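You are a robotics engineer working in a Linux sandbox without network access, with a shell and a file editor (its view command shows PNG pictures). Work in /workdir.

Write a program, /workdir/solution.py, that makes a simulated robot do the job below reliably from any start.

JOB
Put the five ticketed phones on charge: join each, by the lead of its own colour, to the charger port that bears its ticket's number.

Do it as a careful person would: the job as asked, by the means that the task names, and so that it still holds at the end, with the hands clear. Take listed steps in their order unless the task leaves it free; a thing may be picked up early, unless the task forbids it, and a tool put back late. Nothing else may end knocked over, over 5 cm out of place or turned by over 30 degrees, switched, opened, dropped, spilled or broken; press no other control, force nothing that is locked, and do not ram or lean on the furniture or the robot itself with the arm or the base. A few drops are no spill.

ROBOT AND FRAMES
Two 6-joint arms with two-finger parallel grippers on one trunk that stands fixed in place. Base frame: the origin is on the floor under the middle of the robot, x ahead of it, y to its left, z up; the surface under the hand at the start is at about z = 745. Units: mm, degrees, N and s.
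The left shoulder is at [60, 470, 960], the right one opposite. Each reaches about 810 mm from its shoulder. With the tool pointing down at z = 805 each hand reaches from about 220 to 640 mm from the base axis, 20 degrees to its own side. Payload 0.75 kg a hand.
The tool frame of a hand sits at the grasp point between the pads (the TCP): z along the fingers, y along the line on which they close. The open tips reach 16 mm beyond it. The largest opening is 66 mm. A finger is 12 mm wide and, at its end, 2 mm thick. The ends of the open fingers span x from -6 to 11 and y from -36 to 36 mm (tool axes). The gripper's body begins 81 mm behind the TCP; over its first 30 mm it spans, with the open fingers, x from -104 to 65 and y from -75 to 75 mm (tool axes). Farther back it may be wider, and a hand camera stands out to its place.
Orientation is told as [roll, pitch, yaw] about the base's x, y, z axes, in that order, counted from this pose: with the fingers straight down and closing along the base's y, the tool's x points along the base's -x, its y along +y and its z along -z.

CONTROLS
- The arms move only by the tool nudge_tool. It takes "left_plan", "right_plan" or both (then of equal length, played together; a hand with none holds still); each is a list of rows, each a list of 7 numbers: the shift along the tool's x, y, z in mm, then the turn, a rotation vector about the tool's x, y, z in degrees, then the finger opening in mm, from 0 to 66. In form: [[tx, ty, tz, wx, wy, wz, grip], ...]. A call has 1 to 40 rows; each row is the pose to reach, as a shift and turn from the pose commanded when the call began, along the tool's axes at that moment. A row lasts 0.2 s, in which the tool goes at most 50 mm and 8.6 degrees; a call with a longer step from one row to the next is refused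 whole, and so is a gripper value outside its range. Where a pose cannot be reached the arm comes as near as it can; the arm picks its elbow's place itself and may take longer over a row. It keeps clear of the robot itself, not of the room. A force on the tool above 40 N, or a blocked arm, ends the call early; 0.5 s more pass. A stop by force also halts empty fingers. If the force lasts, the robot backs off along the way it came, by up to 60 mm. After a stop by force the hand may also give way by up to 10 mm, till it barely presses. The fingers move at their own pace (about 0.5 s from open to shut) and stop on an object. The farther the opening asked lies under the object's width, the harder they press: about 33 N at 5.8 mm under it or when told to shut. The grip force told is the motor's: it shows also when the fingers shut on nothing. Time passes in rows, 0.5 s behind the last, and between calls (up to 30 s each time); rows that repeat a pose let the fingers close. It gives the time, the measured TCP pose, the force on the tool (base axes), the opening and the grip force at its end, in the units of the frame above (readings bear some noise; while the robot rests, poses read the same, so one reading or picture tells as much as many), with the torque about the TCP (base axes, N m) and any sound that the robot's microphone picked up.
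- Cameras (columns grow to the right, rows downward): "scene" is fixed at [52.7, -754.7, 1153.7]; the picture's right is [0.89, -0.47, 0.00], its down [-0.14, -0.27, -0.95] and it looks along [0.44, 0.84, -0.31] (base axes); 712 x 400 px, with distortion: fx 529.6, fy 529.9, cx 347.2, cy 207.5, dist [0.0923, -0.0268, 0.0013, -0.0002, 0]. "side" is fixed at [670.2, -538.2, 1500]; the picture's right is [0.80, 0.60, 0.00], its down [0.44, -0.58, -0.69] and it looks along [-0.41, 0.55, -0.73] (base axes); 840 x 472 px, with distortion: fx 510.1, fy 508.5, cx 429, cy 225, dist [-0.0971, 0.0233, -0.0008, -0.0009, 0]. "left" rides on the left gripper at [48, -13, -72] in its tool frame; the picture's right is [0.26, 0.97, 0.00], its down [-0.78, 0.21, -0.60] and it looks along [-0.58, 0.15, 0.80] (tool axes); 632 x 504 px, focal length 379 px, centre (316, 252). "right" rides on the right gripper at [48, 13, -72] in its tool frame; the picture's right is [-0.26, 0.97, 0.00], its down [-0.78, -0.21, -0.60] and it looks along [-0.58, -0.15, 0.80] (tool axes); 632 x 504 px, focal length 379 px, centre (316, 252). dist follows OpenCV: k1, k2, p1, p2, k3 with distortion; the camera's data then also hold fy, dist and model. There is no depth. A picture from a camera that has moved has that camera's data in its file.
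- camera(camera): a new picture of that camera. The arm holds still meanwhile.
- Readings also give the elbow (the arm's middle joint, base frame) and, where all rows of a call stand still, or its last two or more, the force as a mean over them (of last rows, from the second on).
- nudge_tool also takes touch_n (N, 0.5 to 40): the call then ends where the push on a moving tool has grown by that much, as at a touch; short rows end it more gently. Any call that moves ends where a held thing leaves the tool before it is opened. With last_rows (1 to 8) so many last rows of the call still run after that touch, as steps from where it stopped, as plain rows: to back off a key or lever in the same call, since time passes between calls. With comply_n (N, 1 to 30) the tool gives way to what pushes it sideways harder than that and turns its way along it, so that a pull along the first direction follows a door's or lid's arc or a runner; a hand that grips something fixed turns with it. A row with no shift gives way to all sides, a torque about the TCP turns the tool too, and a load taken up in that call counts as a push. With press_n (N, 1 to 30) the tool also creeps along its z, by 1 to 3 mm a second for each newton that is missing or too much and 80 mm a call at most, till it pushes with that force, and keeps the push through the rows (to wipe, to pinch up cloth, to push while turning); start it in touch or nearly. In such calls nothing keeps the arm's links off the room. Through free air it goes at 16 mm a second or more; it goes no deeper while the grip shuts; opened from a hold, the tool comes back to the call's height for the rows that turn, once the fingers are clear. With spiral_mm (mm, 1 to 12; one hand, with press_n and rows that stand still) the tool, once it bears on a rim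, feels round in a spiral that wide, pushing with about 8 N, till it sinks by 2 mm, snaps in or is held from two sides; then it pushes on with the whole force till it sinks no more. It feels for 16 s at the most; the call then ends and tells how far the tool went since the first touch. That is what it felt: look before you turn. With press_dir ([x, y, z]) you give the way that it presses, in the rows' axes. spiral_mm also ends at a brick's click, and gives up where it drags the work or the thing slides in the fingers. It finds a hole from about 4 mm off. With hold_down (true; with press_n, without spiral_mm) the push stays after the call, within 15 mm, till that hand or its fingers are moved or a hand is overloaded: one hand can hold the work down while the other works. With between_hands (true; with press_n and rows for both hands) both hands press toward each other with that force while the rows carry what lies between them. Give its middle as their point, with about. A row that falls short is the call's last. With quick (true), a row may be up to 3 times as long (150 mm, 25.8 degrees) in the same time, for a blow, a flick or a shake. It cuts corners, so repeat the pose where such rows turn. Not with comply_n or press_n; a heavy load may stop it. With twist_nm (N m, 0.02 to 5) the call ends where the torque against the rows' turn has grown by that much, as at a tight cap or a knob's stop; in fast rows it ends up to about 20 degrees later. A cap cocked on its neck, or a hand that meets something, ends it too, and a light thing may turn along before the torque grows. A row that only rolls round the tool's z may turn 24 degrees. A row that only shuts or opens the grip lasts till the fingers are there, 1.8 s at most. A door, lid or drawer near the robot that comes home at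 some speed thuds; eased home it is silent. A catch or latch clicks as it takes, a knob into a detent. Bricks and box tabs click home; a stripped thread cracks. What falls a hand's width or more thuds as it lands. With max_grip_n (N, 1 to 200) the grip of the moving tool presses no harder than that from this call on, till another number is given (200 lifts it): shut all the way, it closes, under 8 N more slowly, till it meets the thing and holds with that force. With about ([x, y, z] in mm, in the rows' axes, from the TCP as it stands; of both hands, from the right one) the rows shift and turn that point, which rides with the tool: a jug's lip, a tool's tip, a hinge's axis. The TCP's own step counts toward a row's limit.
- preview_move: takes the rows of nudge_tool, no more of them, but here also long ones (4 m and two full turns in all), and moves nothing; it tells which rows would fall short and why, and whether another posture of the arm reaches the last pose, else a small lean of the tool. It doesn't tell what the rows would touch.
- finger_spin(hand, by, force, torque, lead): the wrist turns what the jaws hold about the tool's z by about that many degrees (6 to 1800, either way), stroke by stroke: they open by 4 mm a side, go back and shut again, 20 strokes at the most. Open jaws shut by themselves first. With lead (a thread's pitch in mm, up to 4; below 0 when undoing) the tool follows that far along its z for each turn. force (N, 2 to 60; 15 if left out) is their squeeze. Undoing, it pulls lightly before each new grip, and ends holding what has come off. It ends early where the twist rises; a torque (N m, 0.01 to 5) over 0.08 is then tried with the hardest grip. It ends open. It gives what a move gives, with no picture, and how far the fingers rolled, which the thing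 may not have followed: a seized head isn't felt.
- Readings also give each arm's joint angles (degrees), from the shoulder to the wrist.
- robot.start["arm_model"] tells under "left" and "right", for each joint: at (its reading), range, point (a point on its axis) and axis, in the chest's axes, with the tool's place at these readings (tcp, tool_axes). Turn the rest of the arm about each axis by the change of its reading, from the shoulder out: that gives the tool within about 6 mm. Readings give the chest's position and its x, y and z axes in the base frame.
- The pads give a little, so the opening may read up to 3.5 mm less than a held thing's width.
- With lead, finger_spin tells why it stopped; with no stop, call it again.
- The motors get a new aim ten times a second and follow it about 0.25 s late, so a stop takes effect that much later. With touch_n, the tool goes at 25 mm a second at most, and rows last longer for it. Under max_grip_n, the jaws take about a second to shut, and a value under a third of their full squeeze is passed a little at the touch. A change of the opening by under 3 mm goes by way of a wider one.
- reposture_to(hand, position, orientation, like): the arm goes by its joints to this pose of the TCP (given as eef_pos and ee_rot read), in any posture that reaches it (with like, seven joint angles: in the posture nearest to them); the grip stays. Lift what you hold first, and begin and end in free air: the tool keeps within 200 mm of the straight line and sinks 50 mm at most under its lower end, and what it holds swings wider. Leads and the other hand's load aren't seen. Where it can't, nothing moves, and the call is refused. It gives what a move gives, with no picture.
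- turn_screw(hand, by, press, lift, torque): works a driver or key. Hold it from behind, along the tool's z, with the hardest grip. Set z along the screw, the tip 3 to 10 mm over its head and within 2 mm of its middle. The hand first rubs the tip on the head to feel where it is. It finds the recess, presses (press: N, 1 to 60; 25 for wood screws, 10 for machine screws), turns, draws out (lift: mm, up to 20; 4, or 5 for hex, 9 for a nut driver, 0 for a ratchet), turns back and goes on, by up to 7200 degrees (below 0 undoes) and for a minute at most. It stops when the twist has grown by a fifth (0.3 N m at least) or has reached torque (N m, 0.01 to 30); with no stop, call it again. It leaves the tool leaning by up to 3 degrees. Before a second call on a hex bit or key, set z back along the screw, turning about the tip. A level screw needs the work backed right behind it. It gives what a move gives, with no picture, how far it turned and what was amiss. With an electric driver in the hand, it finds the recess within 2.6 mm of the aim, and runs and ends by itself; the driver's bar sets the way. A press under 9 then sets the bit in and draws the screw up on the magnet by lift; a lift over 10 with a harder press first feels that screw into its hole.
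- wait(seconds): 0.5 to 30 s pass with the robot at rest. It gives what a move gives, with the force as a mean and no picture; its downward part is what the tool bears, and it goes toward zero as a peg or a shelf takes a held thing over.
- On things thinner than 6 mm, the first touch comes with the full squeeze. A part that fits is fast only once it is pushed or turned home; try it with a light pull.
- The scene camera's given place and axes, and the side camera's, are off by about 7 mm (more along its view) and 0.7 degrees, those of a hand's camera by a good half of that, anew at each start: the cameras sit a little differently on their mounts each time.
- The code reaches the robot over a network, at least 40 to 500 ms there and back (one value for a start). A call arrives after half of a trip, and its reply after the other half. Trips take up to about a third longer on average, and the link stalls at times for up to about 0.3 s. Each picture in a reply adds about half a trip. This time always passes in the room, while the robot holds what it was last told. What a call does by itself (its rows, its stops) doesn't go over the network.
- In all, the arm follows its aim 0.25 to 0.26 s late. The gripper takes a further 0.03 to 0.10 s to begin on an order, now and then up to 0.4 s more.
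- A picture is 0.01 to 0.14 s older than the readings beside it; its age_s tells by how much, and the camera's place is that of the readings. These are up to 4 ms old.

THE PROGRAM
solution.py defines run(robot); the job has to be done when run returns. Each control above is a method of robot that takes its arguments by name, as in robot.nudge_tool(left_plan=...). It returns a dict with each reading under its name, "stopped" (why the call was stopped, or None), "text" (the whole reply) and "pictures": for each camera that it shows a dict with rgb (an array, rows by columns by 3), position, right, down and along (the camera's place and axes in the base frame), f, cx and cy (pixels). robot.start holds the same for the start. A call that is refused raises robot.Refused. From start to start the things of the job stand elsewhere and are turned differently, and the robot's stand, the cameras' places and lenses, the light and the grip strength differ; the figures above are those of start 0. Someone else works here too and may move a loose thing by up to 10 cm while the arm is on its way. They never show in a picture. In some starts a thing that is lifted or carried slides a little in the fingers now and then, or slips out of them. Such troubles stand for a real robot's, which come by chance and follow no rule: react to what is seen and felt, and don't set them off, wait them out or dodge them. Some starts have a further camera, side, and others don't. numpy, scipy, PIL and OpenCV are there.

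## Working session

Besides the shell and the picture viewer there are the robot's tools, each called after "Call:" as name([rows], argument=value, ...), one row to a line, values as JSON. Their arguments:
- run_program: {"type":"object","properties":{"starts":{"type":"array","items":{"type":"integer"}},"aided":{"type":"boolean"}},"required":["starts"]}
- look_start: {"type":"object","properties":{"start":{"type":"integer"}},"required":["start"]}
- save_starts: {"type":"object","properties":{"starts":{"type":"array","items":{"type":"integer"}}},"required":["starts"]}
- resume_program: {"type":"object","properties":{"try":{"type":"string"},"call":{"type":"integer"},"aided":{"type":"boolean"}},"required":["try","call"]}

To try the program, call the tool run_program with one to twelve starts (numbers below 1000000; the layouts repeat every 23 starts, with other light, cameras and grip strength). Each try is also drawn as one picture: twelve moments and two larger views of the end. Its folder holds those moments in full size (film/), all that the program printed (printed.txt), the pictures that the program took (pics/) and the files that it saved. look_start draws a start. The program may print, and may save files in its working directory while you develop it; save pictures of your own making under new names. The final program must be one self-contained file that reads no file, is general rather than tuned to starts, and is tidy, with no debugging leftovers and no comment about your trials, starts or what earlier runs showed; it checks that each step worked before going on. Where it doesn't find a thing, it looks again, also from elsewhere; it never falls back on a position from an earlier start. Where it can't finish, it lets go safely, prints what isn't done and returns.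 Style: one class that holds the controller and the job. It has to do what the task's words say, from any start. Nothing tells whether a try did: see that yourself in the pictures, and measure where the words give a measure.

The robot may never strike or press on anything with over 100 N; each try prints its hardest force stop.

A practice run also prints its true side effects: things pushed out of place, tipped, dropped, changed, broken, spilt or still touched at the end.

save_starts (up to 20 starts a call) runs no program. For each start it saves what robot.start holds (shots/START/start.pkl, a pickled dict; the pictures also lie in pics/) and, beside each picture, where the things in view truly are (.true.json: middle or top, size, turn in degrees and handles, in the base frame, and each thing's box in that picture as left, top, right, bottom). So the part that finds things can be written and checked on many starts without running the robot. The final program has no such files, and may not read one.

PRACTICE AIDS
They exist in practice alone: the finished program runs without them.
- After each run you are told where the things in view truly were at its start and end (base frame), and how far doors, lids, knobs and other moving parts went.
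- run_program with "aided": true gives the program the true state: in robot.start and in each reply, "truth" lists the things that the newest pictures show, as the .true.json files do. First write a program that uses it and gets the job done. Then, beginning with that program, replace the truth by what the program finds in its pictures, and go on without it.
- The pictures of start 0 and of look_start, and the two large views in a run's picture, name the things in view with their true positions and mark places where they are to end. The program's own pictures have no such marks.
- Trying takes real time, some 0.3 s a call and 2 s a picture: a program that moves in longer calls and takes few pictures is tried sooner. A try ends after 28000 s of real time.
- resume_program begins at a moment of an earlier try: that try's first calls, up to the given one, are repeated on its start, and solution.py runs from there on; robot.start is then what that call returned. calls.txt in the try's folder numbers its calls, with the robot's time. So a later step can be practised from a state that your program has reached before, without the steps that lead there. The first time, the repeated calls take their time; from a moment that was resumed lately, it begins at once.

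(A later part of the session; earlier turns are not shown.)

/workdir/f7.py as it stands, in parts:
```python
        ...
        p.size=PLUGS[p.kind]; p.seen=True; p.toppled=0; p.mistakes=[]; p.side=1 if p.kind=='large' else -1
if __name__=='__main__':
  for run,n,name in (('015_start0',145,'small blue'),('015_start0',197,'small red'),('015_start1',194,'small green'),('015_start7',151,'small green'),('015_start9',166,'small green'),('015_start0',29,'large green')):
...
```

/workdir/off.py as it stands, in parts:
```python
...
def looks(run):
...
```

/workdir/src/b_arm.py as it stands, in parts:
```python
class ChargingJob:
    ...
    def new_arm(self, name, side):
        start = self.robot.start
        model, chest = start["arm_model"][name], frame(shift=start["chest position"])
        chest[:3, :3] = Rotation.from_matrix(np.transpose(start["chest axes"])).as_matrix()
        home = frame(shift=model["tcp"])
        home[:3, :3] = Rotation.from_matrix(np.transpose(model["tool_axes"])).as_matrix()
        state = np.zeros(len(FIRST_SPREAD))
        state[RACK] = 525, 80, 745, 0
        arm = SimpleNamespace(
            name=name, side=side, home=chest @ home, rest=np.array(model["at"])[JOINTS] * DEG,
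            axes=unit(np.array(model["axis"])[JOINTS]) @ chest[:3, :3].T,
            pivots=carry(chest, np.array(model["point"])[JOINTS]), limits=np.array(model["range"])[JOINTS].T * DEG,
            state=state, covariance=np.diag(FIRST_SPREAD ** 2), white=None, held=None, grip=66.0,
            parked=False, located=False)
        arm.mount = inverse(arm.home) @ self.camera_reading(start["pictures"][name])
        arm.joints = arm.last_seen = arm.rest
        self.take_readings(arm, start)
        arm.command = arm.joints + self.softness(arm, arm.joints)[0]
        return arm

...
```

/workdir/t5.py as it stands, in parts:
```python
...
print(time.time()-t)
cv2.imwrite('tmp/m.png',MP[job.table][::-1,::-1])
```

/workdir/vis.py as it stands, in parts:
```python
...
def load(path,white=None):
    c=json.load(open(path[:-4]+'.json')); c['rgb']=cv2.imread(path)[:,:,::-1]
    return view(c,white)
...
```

View /workdir/runs/016_start9/film.png

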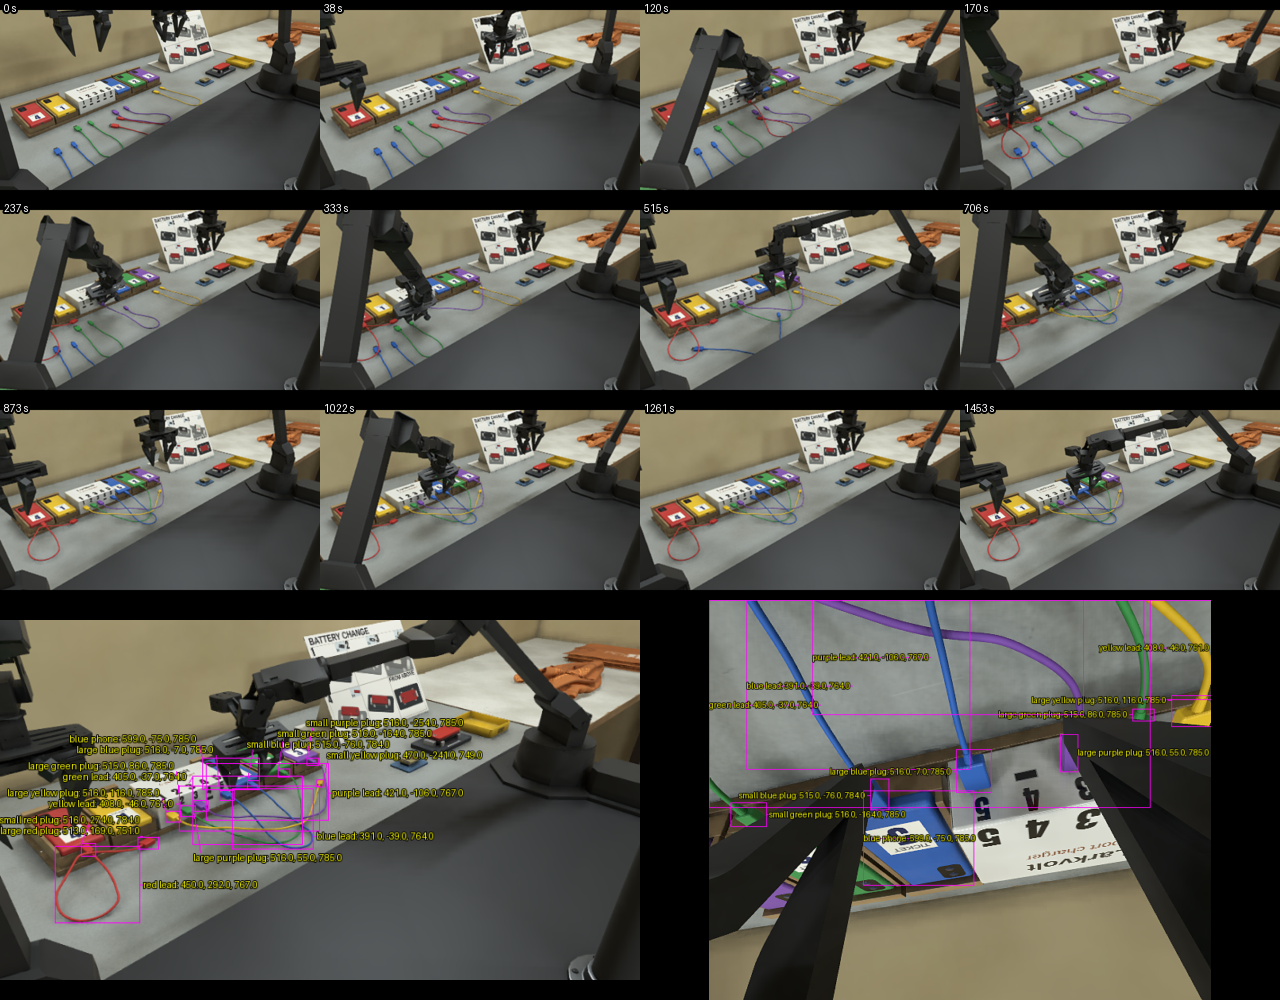

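```bash
cd /workdir; cat off.py; ls runs/016_start9/pics | head -20; ls runs/016_start9/film; awk '/^CK 68 /,/^CK 105 /' runs/016_start9/notes.txt | sed -e 's/  */ /g' | cut -c1-170
```

```text
import pickle,json,glob,cv2,numpy as np,time,sys
np.set_printoptions(suppress=True,linewidth=190,precision=2)
exec(''.join(open(f).read() for f in sorted(glob.glob('/workdir/src/[a-y]_*.py'))))
def getpic(path):
    c=json.load(open(path[:-4]+'.json')); c['rgb']=cv2.imread(path)[:,:,::-1]; return c
class Fake:
    def __init__(s,st): s.start=pickle.load(open(f'/workdir/shots/{st}/start.pkl','rb'))
    def camera(s,camera): return {'pictures':{camera:getpic(s.path)}}
def replay(job,arm,path):
    job.robot.path=path; v=job.look(arm); v.path=path; return v
from tools import montage,zoom
def dots(im,v,cam,P,col,s=1,r=1):
    for u in project(v,cam,np.array(P,float)):
        if np.abs(u).max()<3000: cv2.circle(im,tuple(int(round(x)) for x in (u+.5)*s-.5),r,col,-1)
    return im
def raw(v,s=1): return cv2.resize(cv2.imread(v.path),None,fx=s,fy=s,interpolation=cv2.INTER_CUBIC)
PAL=np.array([(0,0,0),(200,200,200),(40,80,120),(255,0,255),(0,100,0)],np.uint8)
def looks(run):
    f=open(f'/workdir/runs/{run}/looks.pkl','rb'); L=[]
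    while True:
        try: L.append(pickle.load(f))
        except EOFError: break
    P=sorted(p for p in glob.glob(f'/workdir/runs/{run}/pics/*.png') if not p.split('/')[-1].startswith('000_') and ('left' in p or 'right' in p))
    P.sort(key=lambda p:int(p.split('/')[-1].split('_')[0]))
    P=P[-len(L):] if len(P)>len(L) else P
    return {l[0]:(l,p) for l,p in zip(L,P)}
HUE=[-92,128,-138,45,1]
COL = ['purple', 'green', 'blue', 'yellow', 'red']
def nm(p): return '%s %s' % (p.kind, COL[p.lead.number])
def again(entry, chart=False, rack=True):
    import copy
    (n,a,d,truth,c),p=entry; job=ChargingJob.__new__(ChargingJob); job.__dict__.update(copy.deepcopy(d)); job.table=np.full(MAP_SHAPE,UNSEEN,np.uint8)
    arm=job.arms[a]; v=job.new_view(arm,getpic(p)); v.path=p; v.rack_points=job.sight_rack(arm,v) if rack else 0; v.camera=job.camera(arm); v.truth=truth; v.c=c; v.n=n
    if chart: job.chart(v)
    return job,arm,v
def truepos(v,plug):
    t=v.truth.get(nm(plug)+' plug')
    if not t: return None
    a=(t['yaw']+90)*DEG; d=(plug.size.body[0]-plug.size.nose[0])/2; up=(t.get('tilt',90)-90)*DEG
    return np.array(t['centre'])-(525,v.c,745)+d*np.array([np.cos(a)*np.cos(up),np.sin(a)*np.cos(up),np.sin(up)]), t['yaw']+90, t.get('tilt',90)-90
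MP=np.array([(200,50,150),(0,200,0),(255,80,0),(0,220,255),(0,0,255),(180,180,180),(0,0,0)],np.uint8)
def fmp(T): return 'None' if T is None else '%s %s' % (T[:3, 3].round(1), Rotation.from_matrix(T[:3, :3]).as_euler('xyz', degrees=True).round(1))
def outline(im,v,pose,size,s,col=(0,255,255)):
    cam=inverse(pose)@v.camera; e=plug_edges(cam[:3,3],size)
    o=unit(np.cross(e.tangent,e.point-cam[:3,3])); o*=-np.sign((o*e.higher).sum(1,keepdims=True)); P=e.point+o*e.radius[:,None]
    dots(im,v,cam,P[e.shown],col,s); dots(im,v,cam,P[~e.shown],(0,0,255),s); return im
def crop(im,v,P,s,n=400):
    u=project(v,v.camera,np.array([P],float))[0]*s; return cv2.getRectSubPix(im,(n,n),(float(u[0]),float(u[1])))
000_left.json
000_left.png
000_right.json
000_right.png
000_scene.json
000_scene.png
000_side.json
000_side.png
004_left.json
004_left.png
007_left.json
007_left.png
009_left.json
009_left.png
012_left.json
012_left.png
014_left.json
014_left.png
017_left.json
017_left.png
00_0s.png
01_38s.png
02_120s.png
03_170s.png
04_237s.png
05_333s.png
06_515s.png
07_706s.png
08_873s.png
09_1022s.png
10_1261s.png
11_1453s.png
CK 68 t140 ADVANCE small red
 #69 l t143 [-133.5 -21.6 125.3] [-0.2 -0.4 -0.2] want [-207 -259 -447] miss [ 21 -10 14 -23 -48 8] F [-1.9 3.4 0.1] w 66.0 j5 74 
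 #70 look l 82 [0. 0. 0.1] [-0.3 -0. 0.2]
 fit [-104.4 -13.8 3.8] [-0. -0. 32.9] q 0.79 m 0.99 
 found small red [-104.4 -13.8 3.8] [-0. -0. 32.9] flat TRUE [-104.6 -13.4 4. ] yaw 32.0 tilt 90 z[0. 8.]
 leg left direct cost 4.9 grip 4.9 [-12.3 0. 16.9] [ 0. -25. 0.] 20.2 body cpu 0.1
 #71 l t146 [-176. -52.1 125.8] [-0. -0.4 -0.8] want [538 6 -13] miss [ 23 45 -98 -36 27 -46] F [-1.8 3.1 -0.4] w 66.0 j5 75 
 #72 look l 98 [0.1 0. 0.1] [ 0. 0. -0.1]
 leg left direct cost 6.4 grip 6.4 [-12.3 0. 16.9] [ 0. -25. 0.] 20.2 body cpu 0.2
 #73 l t151 [-119.9 -18.6 46.9] [ 0.5 -25.2 33. ] want [226 982 64] miss [-33 -51 120 -19 -15 15] F [ 0.3 -0.7 0.7] w 30.2 j5 68 
 #74 look l 55 [-0.1 -0.1 -0.1] [ 0.1 0.2 -0.1]
 fit [-100.8 -11. 3.9] [-0.7 1.1 32.8] q 0.58 m 0.78 
 #75 l t154 [-114.4 -24.8 32.8] [ -0.8 -25. 33.1] want [ -53 209 -112] miss [ 19 26 -74 -4 -14 23] F [-0.9 0.4 1.7] w 19.9 j5 66 
 #76 l t155 [-114.9 -17.8 27.3] [ 0.5 -25.2 32.8] want [-19 11 61] miss [ -7 0 37 -13 13 0] F [ 0.8 -0.1 0.7] w 19.9 j5 67 
 trim to [-112.1 -18.8 12.6] off [-0.3 2.8 -1.4]
 #77 l t157 [-112.8 -21.6 29.4] [ -0.2 -25.1 33.1] want [ 12 8 -47] miss [-13 21 -59 5 11 -7] F [-2.2 3.5 0.5] w 19.9 j5 67 
 trim to [-112.1 -18.8 12.6] off [ 1.9 -1.1 0.7]
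 #78 l t158 [-115.4 -20.1 28.9] [ 0.2 -25.1 32.8] want [ 12 -16 47] miss [ 3 -16 28 3 -7 3] F [ 1.4 -4.2 -0.4] w 19.9 j5 67 
 trim to [-112.1 -18.8 12.6] off [-0.7 0.5 0.1]
 #79 l t159 [-113.5 -22.5 22.7] [ 0.5 -25.2 32.9] want [ -4 133 -98] miss [ 1 26 -92 3 53 -9] F [-2.4 4.7 2.8] w 19.7 j5 67 
 trim to [-112.1 -18.8 4.6] off [ 1.2 -1.9 1.9]
 #80 l t160 [-113.9 -21.9 22.1] [ 0.4 -25.3 32.5] want [ 2 1 39] miss [ 3 -32 39 -26 -64 -1] F [ 2. -6. 6.1] w 20.4 j5 67 
 trim to [-112.1 -18.8 4.6] off [ 0.8 -1.3 1.3]
 grip 0 -> 11.8 23.6 F [ 1.6 -4.2 6.3]
 #82 l t164 [-131.5 -31.3 66.9] [ 0.3 -25.5 32.9] want [ 257 -402 -125] miss [-45 -25 55 -12 -28 21] F [ 0.7 -0.1 -1.9] w 11.7 j5 72 
 #83 look l 28 [-0. 0. -0.] [-0. 0.1 -0.1]
 held True [-13.5 0.3 17.6] [ -1. -27. 1.2] 0.75 [-121. -23.9 49.1] [ 1.1 1.6 32.3] TRUE [-121.6 -24.4 49. ] yaw 32.0 tilt 90 z[45. 53.]
 heard 84 ['heard: pop']
 #84 l t170 [-49.3 217.6 71.1] [ -0.4 -26.9 0.4] want [-3154 -2994 5675] miss [ 56 28 -13 -66 33 42] F [ 0.7 -0.1 1. ] w 11.7 j5 21 
 #85 l t172 [-42.8 221.2 58.5] [ -1.2 -27.1 1.6] want [-88 232 -44] miss [-20 -12 0 3 -10 11] F [-0.8 1. -0.2] w 11.7 j5 19 
 #86 look l 57 [-0.1 0.1 0.1] [ 0.5 -0.2 0.7]
 held True [-13.1 0.4 17.7] [ -1.5 -26.1 0.6] 0.75 [-29.3 220.7 40.5] [ 0.3 -1. 0.9] TRUE [-29.2 221. 40. ] yaw 0.0 tilt 92 z[35. 45.]
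 #87 l t174 [-32.3 219.8 57.9] [ -1.7 -26.4 0.9] want [-126 118 -261] miss [ 12 -4 15 -90 -29 120] F [-2.1 1.1 0.6] w 11.7 j5 19 
 #88 look l 54 [ 0. 0. -0.] [-0. -0.1 0.1]
 held True [-12.8 0.5 17.4] [ -1.6 -26.1 0.7] 0.76 [-19.4 219.2 40.5] [-0.2 -0.2 0.2] TRUE [-19.2 219. 40. ] yaw 0.0 tilt 91 z[35. 44.]
 #89 l t176 [-27. 220.9 57.1] [ -1.7 -26.4 1.1] want [ -46 74 -109] miss [ -1 -10 15 34 10 -67] F [-1.9 1.8 0.5] w 11.7 j5 19 
 trim to [ -6.6 220. 40. ] off [-1.2 0.5 -0.2]
 #90 l t177 [-22. 220.2 57.5] [ -1.8 -26.7 1.3] want [-17 39 -68] miss [ -2 11 -28 7 16 -17] F [-0.6 1.2 -0.2] w 11.7 j5 19 
 trim to [ -3.9 220. 40. ] off [ 1.2 -0.2 0.3]
 #91 tip [-2.5 -0.1 0.1] F [-1.8 1.5 1.4] M [-40. -10. -40.] e [-0.3 0.6 -0.5 -0. -0.1 0.2] w 11.7
 #92 tip [-2.2 -0. 0.1] F [-1.5 0.3 0.5] M [-20. 10. -30.] e [-0.4 0.6 -0.6 0. -0.2 -0.1] w 11.7
 #93 tip [-1.5 -0.5 0.2] F [-2. 0.9 -0.2] M [-20. -10. 30.] e [-0.4 0.6 -0.6 -0.2 -0.2 0.1] w 11.7
 #94 tip [-1.1 -0.6 0. ] F [-2.5 1.2 -0.2] M [-20. 10. 20.] e [-0.4 0.6 -0.6 -0.8 -0.2 0.7] w 11.7
 #95 tip [ 0.6 -0.5 0.3] F [-4.6 1.8 0. ] M [ 0. 50. -10.] e [-0.5 0.4 -0.5 -1.5 -0.4 1.5] w 11.7
 #96 tip [1.5 0.2 0.4] F [-6.9 -0.2 0.8] M [-70. 80. -50.] e [-0.7 0.6 -0.8 -1.3 -0.4 1.3] w 11.7
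 #97 tip [1.8 0.2 0.1] F [-8. 1.3 2.9] M [-20. 70. -10.] e [-0.8 0.7 -0.9 -0.7 -0.4 0.7] w 11.7
 #98 tip [1.9 0.1 0.1] F [-9.5 2.2 2. ] M [ 40. 110. 40.] e [-0.8 0.6 -1.1 -1.2 -0.6 0.9] w 11.7
 #99 tip [3.1 0. 0.2] F [-8.1 0. 0.2] M [ 20. 230. 40.] e [-1.1 0.5 -1.4 -0.3 -0.5 -0.2] w 11.7
 #100 tip [ 3.2 0. -0. ] F [-10.2 1.8 1.4] M [ 10. 180. 20.] e [-1. 0.5 -1.3 -0.3 -0.6 -0.2] w 11.7
 #101 tip [ 3.2 -0.1 0.2] F [-11. 3.6 0.2] M [ 10. 120. 20.] e [-1.2 0.5 -1.4 -1.6 -1.1 0.9] w 11.7
 heard 102 ['heard: snap']
 #102 tip [ 6.1 -0. 0.7] F [-11. 3. -0.2] M [110. 250. 20.] e [-1.4 0.2 -1.7 -0.1 -1. -0.3] w 11.7
 #103 tip [ 6.2 -0.5 0.4] F [-1.6 1.2 0.1] M [ 0. 40. -10.] e [ 0.1 -0. 0. -0.2 0.1 0.3] w 11.7
 FEED left small red [0. 0.] from [-2.7 -0.2 0.3] to [ 6.2 -0.5 0.4] SNAP True calls 13
 grip 27.7 -> 27.6 0.0 F [ 0.1 0.4 -0.3]
 #105 l t197 [-33. 221.9 115.6] [ -2.4 -26.8 2.6] want [ 121 -1006 216] miss [-16 14 17 81 -12 -30] F [ 1.1 -1.2 -1.8] w 27.6 j5 27 
TRIED small red True
CK 105 t197 ADVANCE large purple
```

```bash
cd /workdir; for s in 0 1 2 3 4 7 9 10; do echo "=== $s"; grep -E "heard|^CK" runs/016_start$s/notes.txt | grep -B1 -E "heard: [^s]|heard: s[^n]|heard: snap." | grep -v "snap'\]" | grep -B1 heard | cut -c1-120; done; grep -h heard runs/01[3-6]*/notes.txt | sed 's/.*\[//' | sort | uniq -c
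```

```text
=== 0
CK 410 t762 ADVANCE small purple
    heard 430 ['heard: pop']
=== 1
=== 2
=== 3
CK 182 t333 ADVANCE small red
    heard 192 ['heard: pop']
=== 4
=== 7
=== 9
CK 68 t140 ADVANCE small red
    heard 84 ['heard: pop']
=== 10
      4 'heard: pop']
    103 'heard: snap']
```

```bash
cd /workdir; cat > g0.py <<'EOF'
import sys,glob,cv2,numpy as np
def sheet(run,ns,cols=4,w=420,out='tmp/m.png'):
    ims=[]
    for n in ns:
        p=glob.glob(f'runs/{run}/pics/{n:03d}_*.png')
        if not p: print('none',n); continue
        im=cv2.imread(p[0]); im=cv2.resize(im,(w,int(w*im.shape[0]/im.shape[1])),interpolation=cv2.INTER_AREA); cv2.putText(im,f'{n}{p[0].split("_")[-1][0]}',(5,20),0,0.7,(0,255,255),2); ims.append(im)
    while len(ims)%cols: ims.append(0*ims[0])
    cv2.imwrite(out,np.vstack([np.hstack(ims[i:i+cols]) for i in range(0,len(ims),cols)]))
def picnums(run): return sorted({int(p.split('/')[-1].split('_')[0]) for p in glob.glob(f'runs/{run}/pics/*.png')})
if __name__=='__main__':
    run=sys.argv[1]; ns=[]
    for a in sys.argv[2:]:
        if '-' in a: lo,hi=map(int,a.split('-')); ns+=[n for n in picnums(run) if lo<=n<=hi]
        else: ns.append(int(a))
    cols=2 if len(ns)<=4 else 3 if len(ns)<=9 else 4
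    sheet(run,ns,cols,{2:632,3:480,4:380}[cols])
EOF
python g0.py 016_start9 70-86
```

```text
Traceback (most recent call last):
  File "/workdir/g0.py", line 17, in <module>
    sheet(run,ns,cols,{2:632,3:480,4:380}[cols])
    ~~~~~^^^^^^^^^^^^^^^^^^^^^^^^^^^^^^^^^^^^^^^
  File "/workdir/g0.py", line 9, in sheet
    cv2.imwrite(out,np.vstack([np.hstack(ims[i:i+cols]) for i in range(0,len(ims),cols)]))
                    ~~~~~~~~~^^^^^^^^^^^^^^^^^^^^^^^^^^^^^^^^^^^^^^^^^^^^^^^^^^^^^^^^^^^^
ValueError: need at least one array to concatenate
```

View /workdir/tmp/m.png

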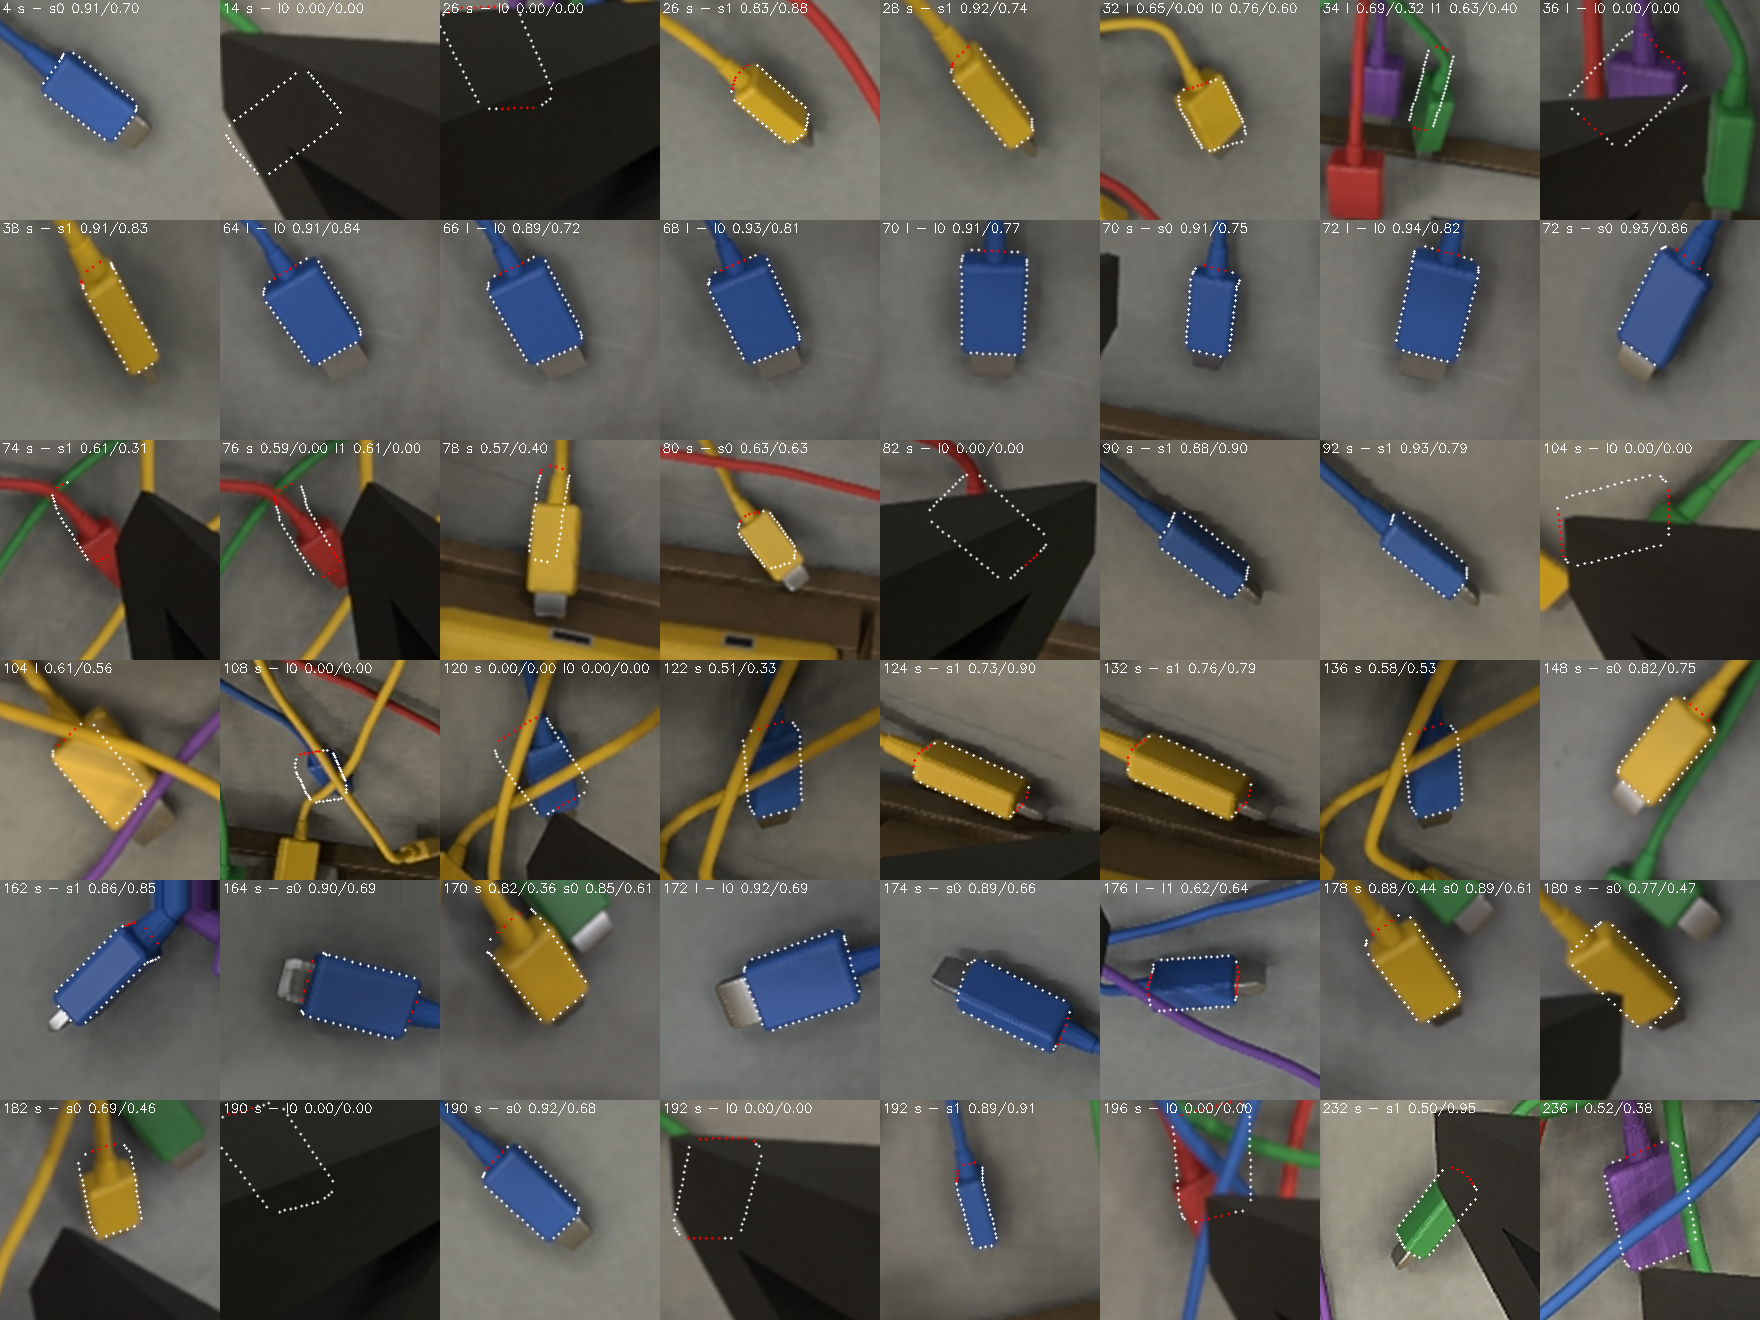

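```bash
cd /workdir; cat > g0.py <<'EOF'
import sys,glob,cv2,numpy as np,pickle,os
def picmap(run):
    c=f'tmp/pm_{run}.pkl'
    if os.path.exists(c): return pickle.load(open(c,'rb'))
    import off
    m={n:e[1] for n,e in off.looks(run).items()}; pickle.dump(m,open(c,'wb')); return m
def sheet(run,ns,cols=4,w=420,out='tmp/m.png'):
    ims=[]; M=picmap(run)
    for n in ns:
        p=M[n]
        im=cv2.imread(p); im=cv2.resize(im,(w,int(w*im.shape[0]/im.shape[1])),interpolation=cv2.INTER_AREA); cv2.putText(im,f'{n}{p.split("_")[-1][0]}',(5,20),0,0.7,(0,255,255),2); ims.append(im)
    while len(ims)%cols: ims.append(0*ims[0])
    cv2.imwrite(out,np.vstack([np.hstack(ims[i:i+cols]) for i in range(0,len(ims),cols)]))
if __name__=='__main__':
    run=sys.argv[1]; ns=[]
    if os.path.exists('tmp/m.png'): os.remove('tmp/m.png')
    for a in sys.argv[2:]:
        if '-' in a: lo,hi=map(int,a.split('-')); ns+=[n for n in picmap(run) if lo<=n<=hi]
        else: ns.append(int(a))
    cols=2 if len(ns)<=4 else 3 if len(ns)<=9 else 4
    sheet(run,ns,cols,{2:560,3:440,4:360}[cols]); print(ns)
EOF
python g0.py 016_start9 70-86
```

```text
[70, 72, 74, 83, 86]
```

View /workdir/tmp/m.png

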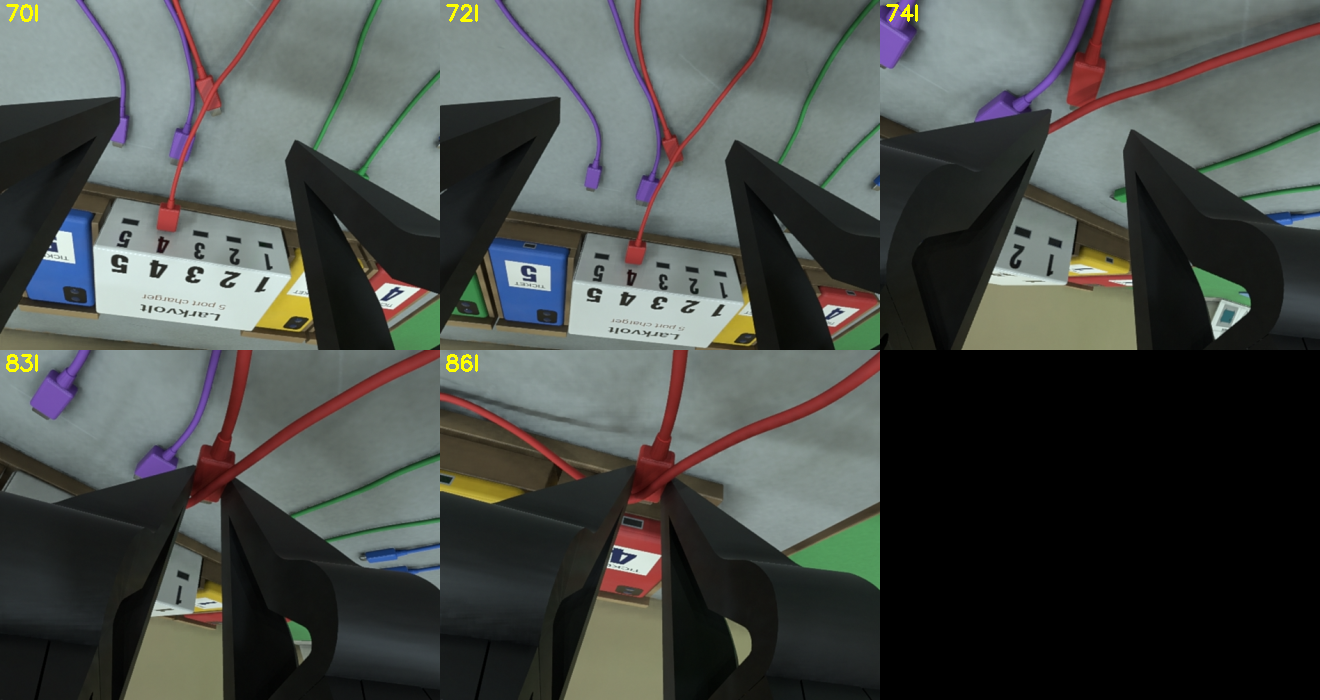

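```bash
cd /workdir; python g0.py 016_start3 182-196; cp tmp/m.png tmp/m1.png; python g0.py 016_start0 368-432
```

```text
[184, 186, 191, 194, 196]
[370, 372, 375, 383, 386, 388, 413, 415, 417, 419, 421, 423, 429, 432]
```

View /workdir/tmp/m1.png

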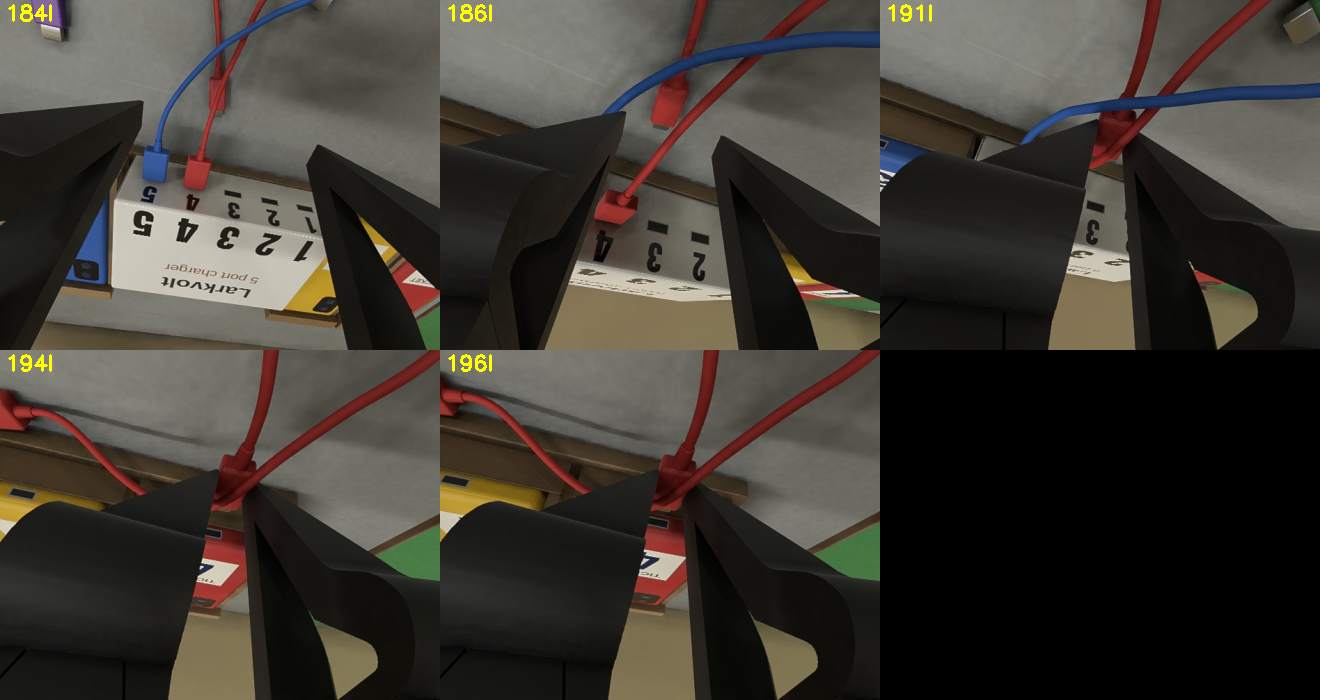

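View /workdir/tmp/m.png

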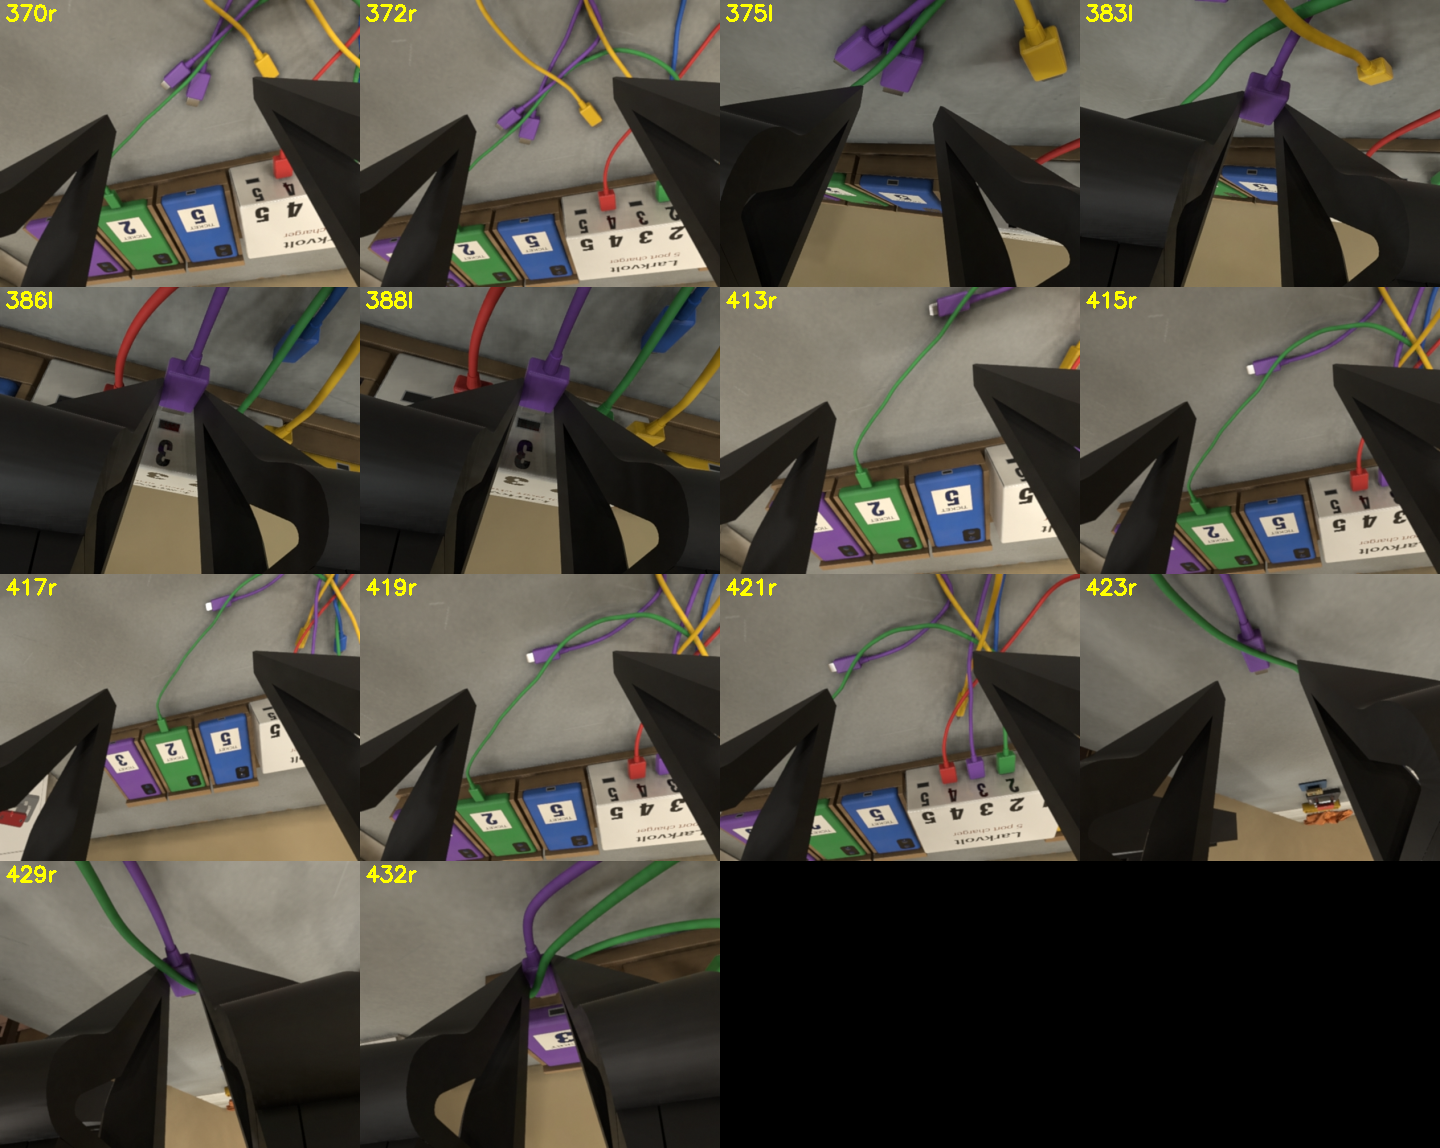

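```bash
cd /workdir; python - <<'EOF'
import cv2,numpy as np,g0
ims=[]
for s in (0,4,3):
    M=g0.picmap(f'016_start{s}'); ns=[n for n in M if n<26]; print(ns)
    for n in (ns[1],ns[2]):
        im=cv2.imread(M[n]); cv2.putText(im,f'{s}:{n}',(5,20),0,0.7,(0,255,255),2); ims.append(im[:330])
cv2.imwrite('tmp/m.png',np.vstack([np.hstack(ims[i:i+2]) for i in (0,2,4)]))
EOF
```

```text
[3, 5, 7, 9, 11, 13, 16, 18, 20, 22, 24]
[3, 5, 7, 9, 11, 13, 16, 18, 20, 22, 24]
[3, 5, 7, 9, 11, 13, 16, 18, 20, 22, 24]
```

View /workdir/tmp/m.png

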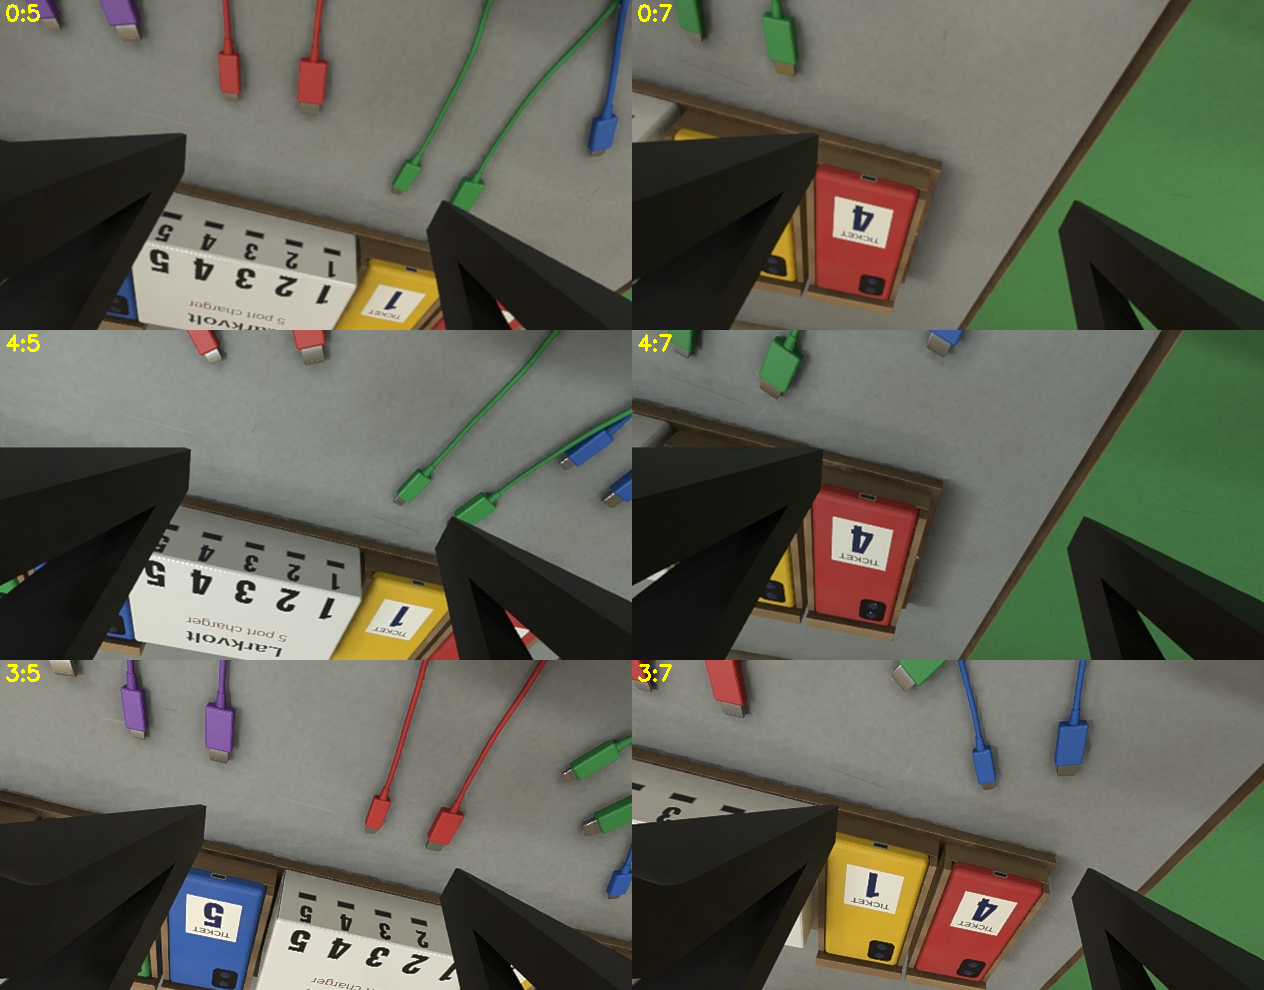

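```bash
cd /workdir; ls shots | tr '\n' ' '; python - <<'EOF'
import cv2,numpy as np
ims=[]
for s in (0,4,3):
    for c in ('left','right'):
        im=cv2.imread(f'runs/016_start{s}/pics/000_{c}.png'); cv2.putText(im,f'{s}:{c}',(5,20),0,0.7,(0,255,255),2); ims.append(im[:400])
cv2.imwrite('tmp/m.png',np.vstack([np.hstack(ims[i:i+2][::-1]) for i in (0,2,4)]))
EOF
```

```text
0 1 10 11 12 13 14 15 16 17 18 19 2 20 21 22 3 4 5 6 7 8 9 
```

View /workdir/tmp/m.png

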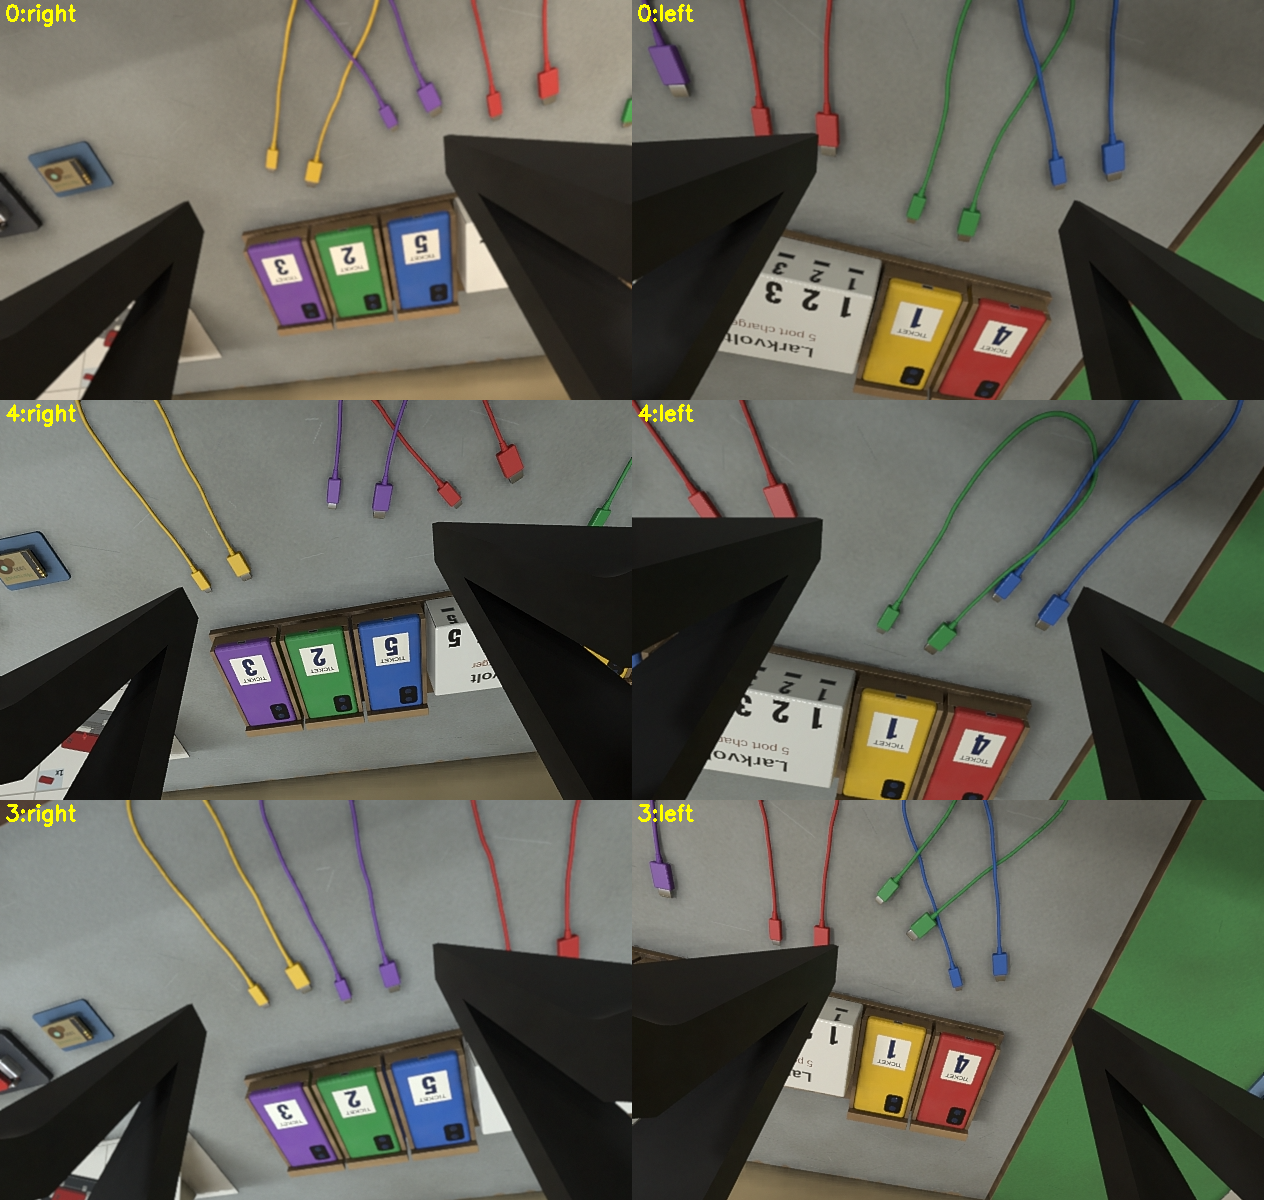

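```bash
cd /workdir; ls shots/3/pics shots/3; python - <<'EOF'
import pickle,cv2,numpy as np,glob,json
ims=[]
for s in range(23):
    st=pickle.load(open(f'shots/{s}/start.pkl','rb')); P=st['pictures']
    xs,ys=np.meshgrid(np.arange(540,170,-1.5),np.arange(520,-420,-1.5),indexing='ij')
    pts=np.dstack([xs,ys,0*xs+747]); out=np.zeros((*xs.shape,3),np.uint8)
    for name in ('scene','side'):
        if name not in P: continue
        c=P[name]; R=np.array([c['right'],c['down'],c['along']]); L=(pts-c['position'])@R.T
        K=np.array([[c['f'],0,c['cx']],[0,c.get('fy',c['f']),c['cy']],[0,0,1]])
        u=cv2.projectPoints(L.reshape(-1,3),np.zeros(3),np.zeros(3),K,np.array(c.get('dist',[0]*5),float))[0].reshape(*xs.shape,2).astype(np.float32)
        im=cv2.remap(np.ascontiguousarray(c['rgb'][:,:,::-1]),u,None,cv2.INTER_CUBIC); out=np.where(im.sum(2,keepdims=True)>0,im,out)
    cv2.putText(out,str(s),(5,20),0,0.7,(0,255,255),2); ims.append(out)
ims.append(0*ims[0])
cv2.imwrite('tmp/m.png',np.vstack([np.hstack(ims[i:i+3]) for i in range(0,24,3)]))
EOF
```

```text
shots/3:
pics
start.pkl

shots/3/pics:
000_left.json
000_left.png
000_left.true.json
000_right.json
000_right.png
000_right.true.json
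000_scene.json
000_scene.png
000_scene.true.json
000_side.json
000_side.png
000_side.true.json
```

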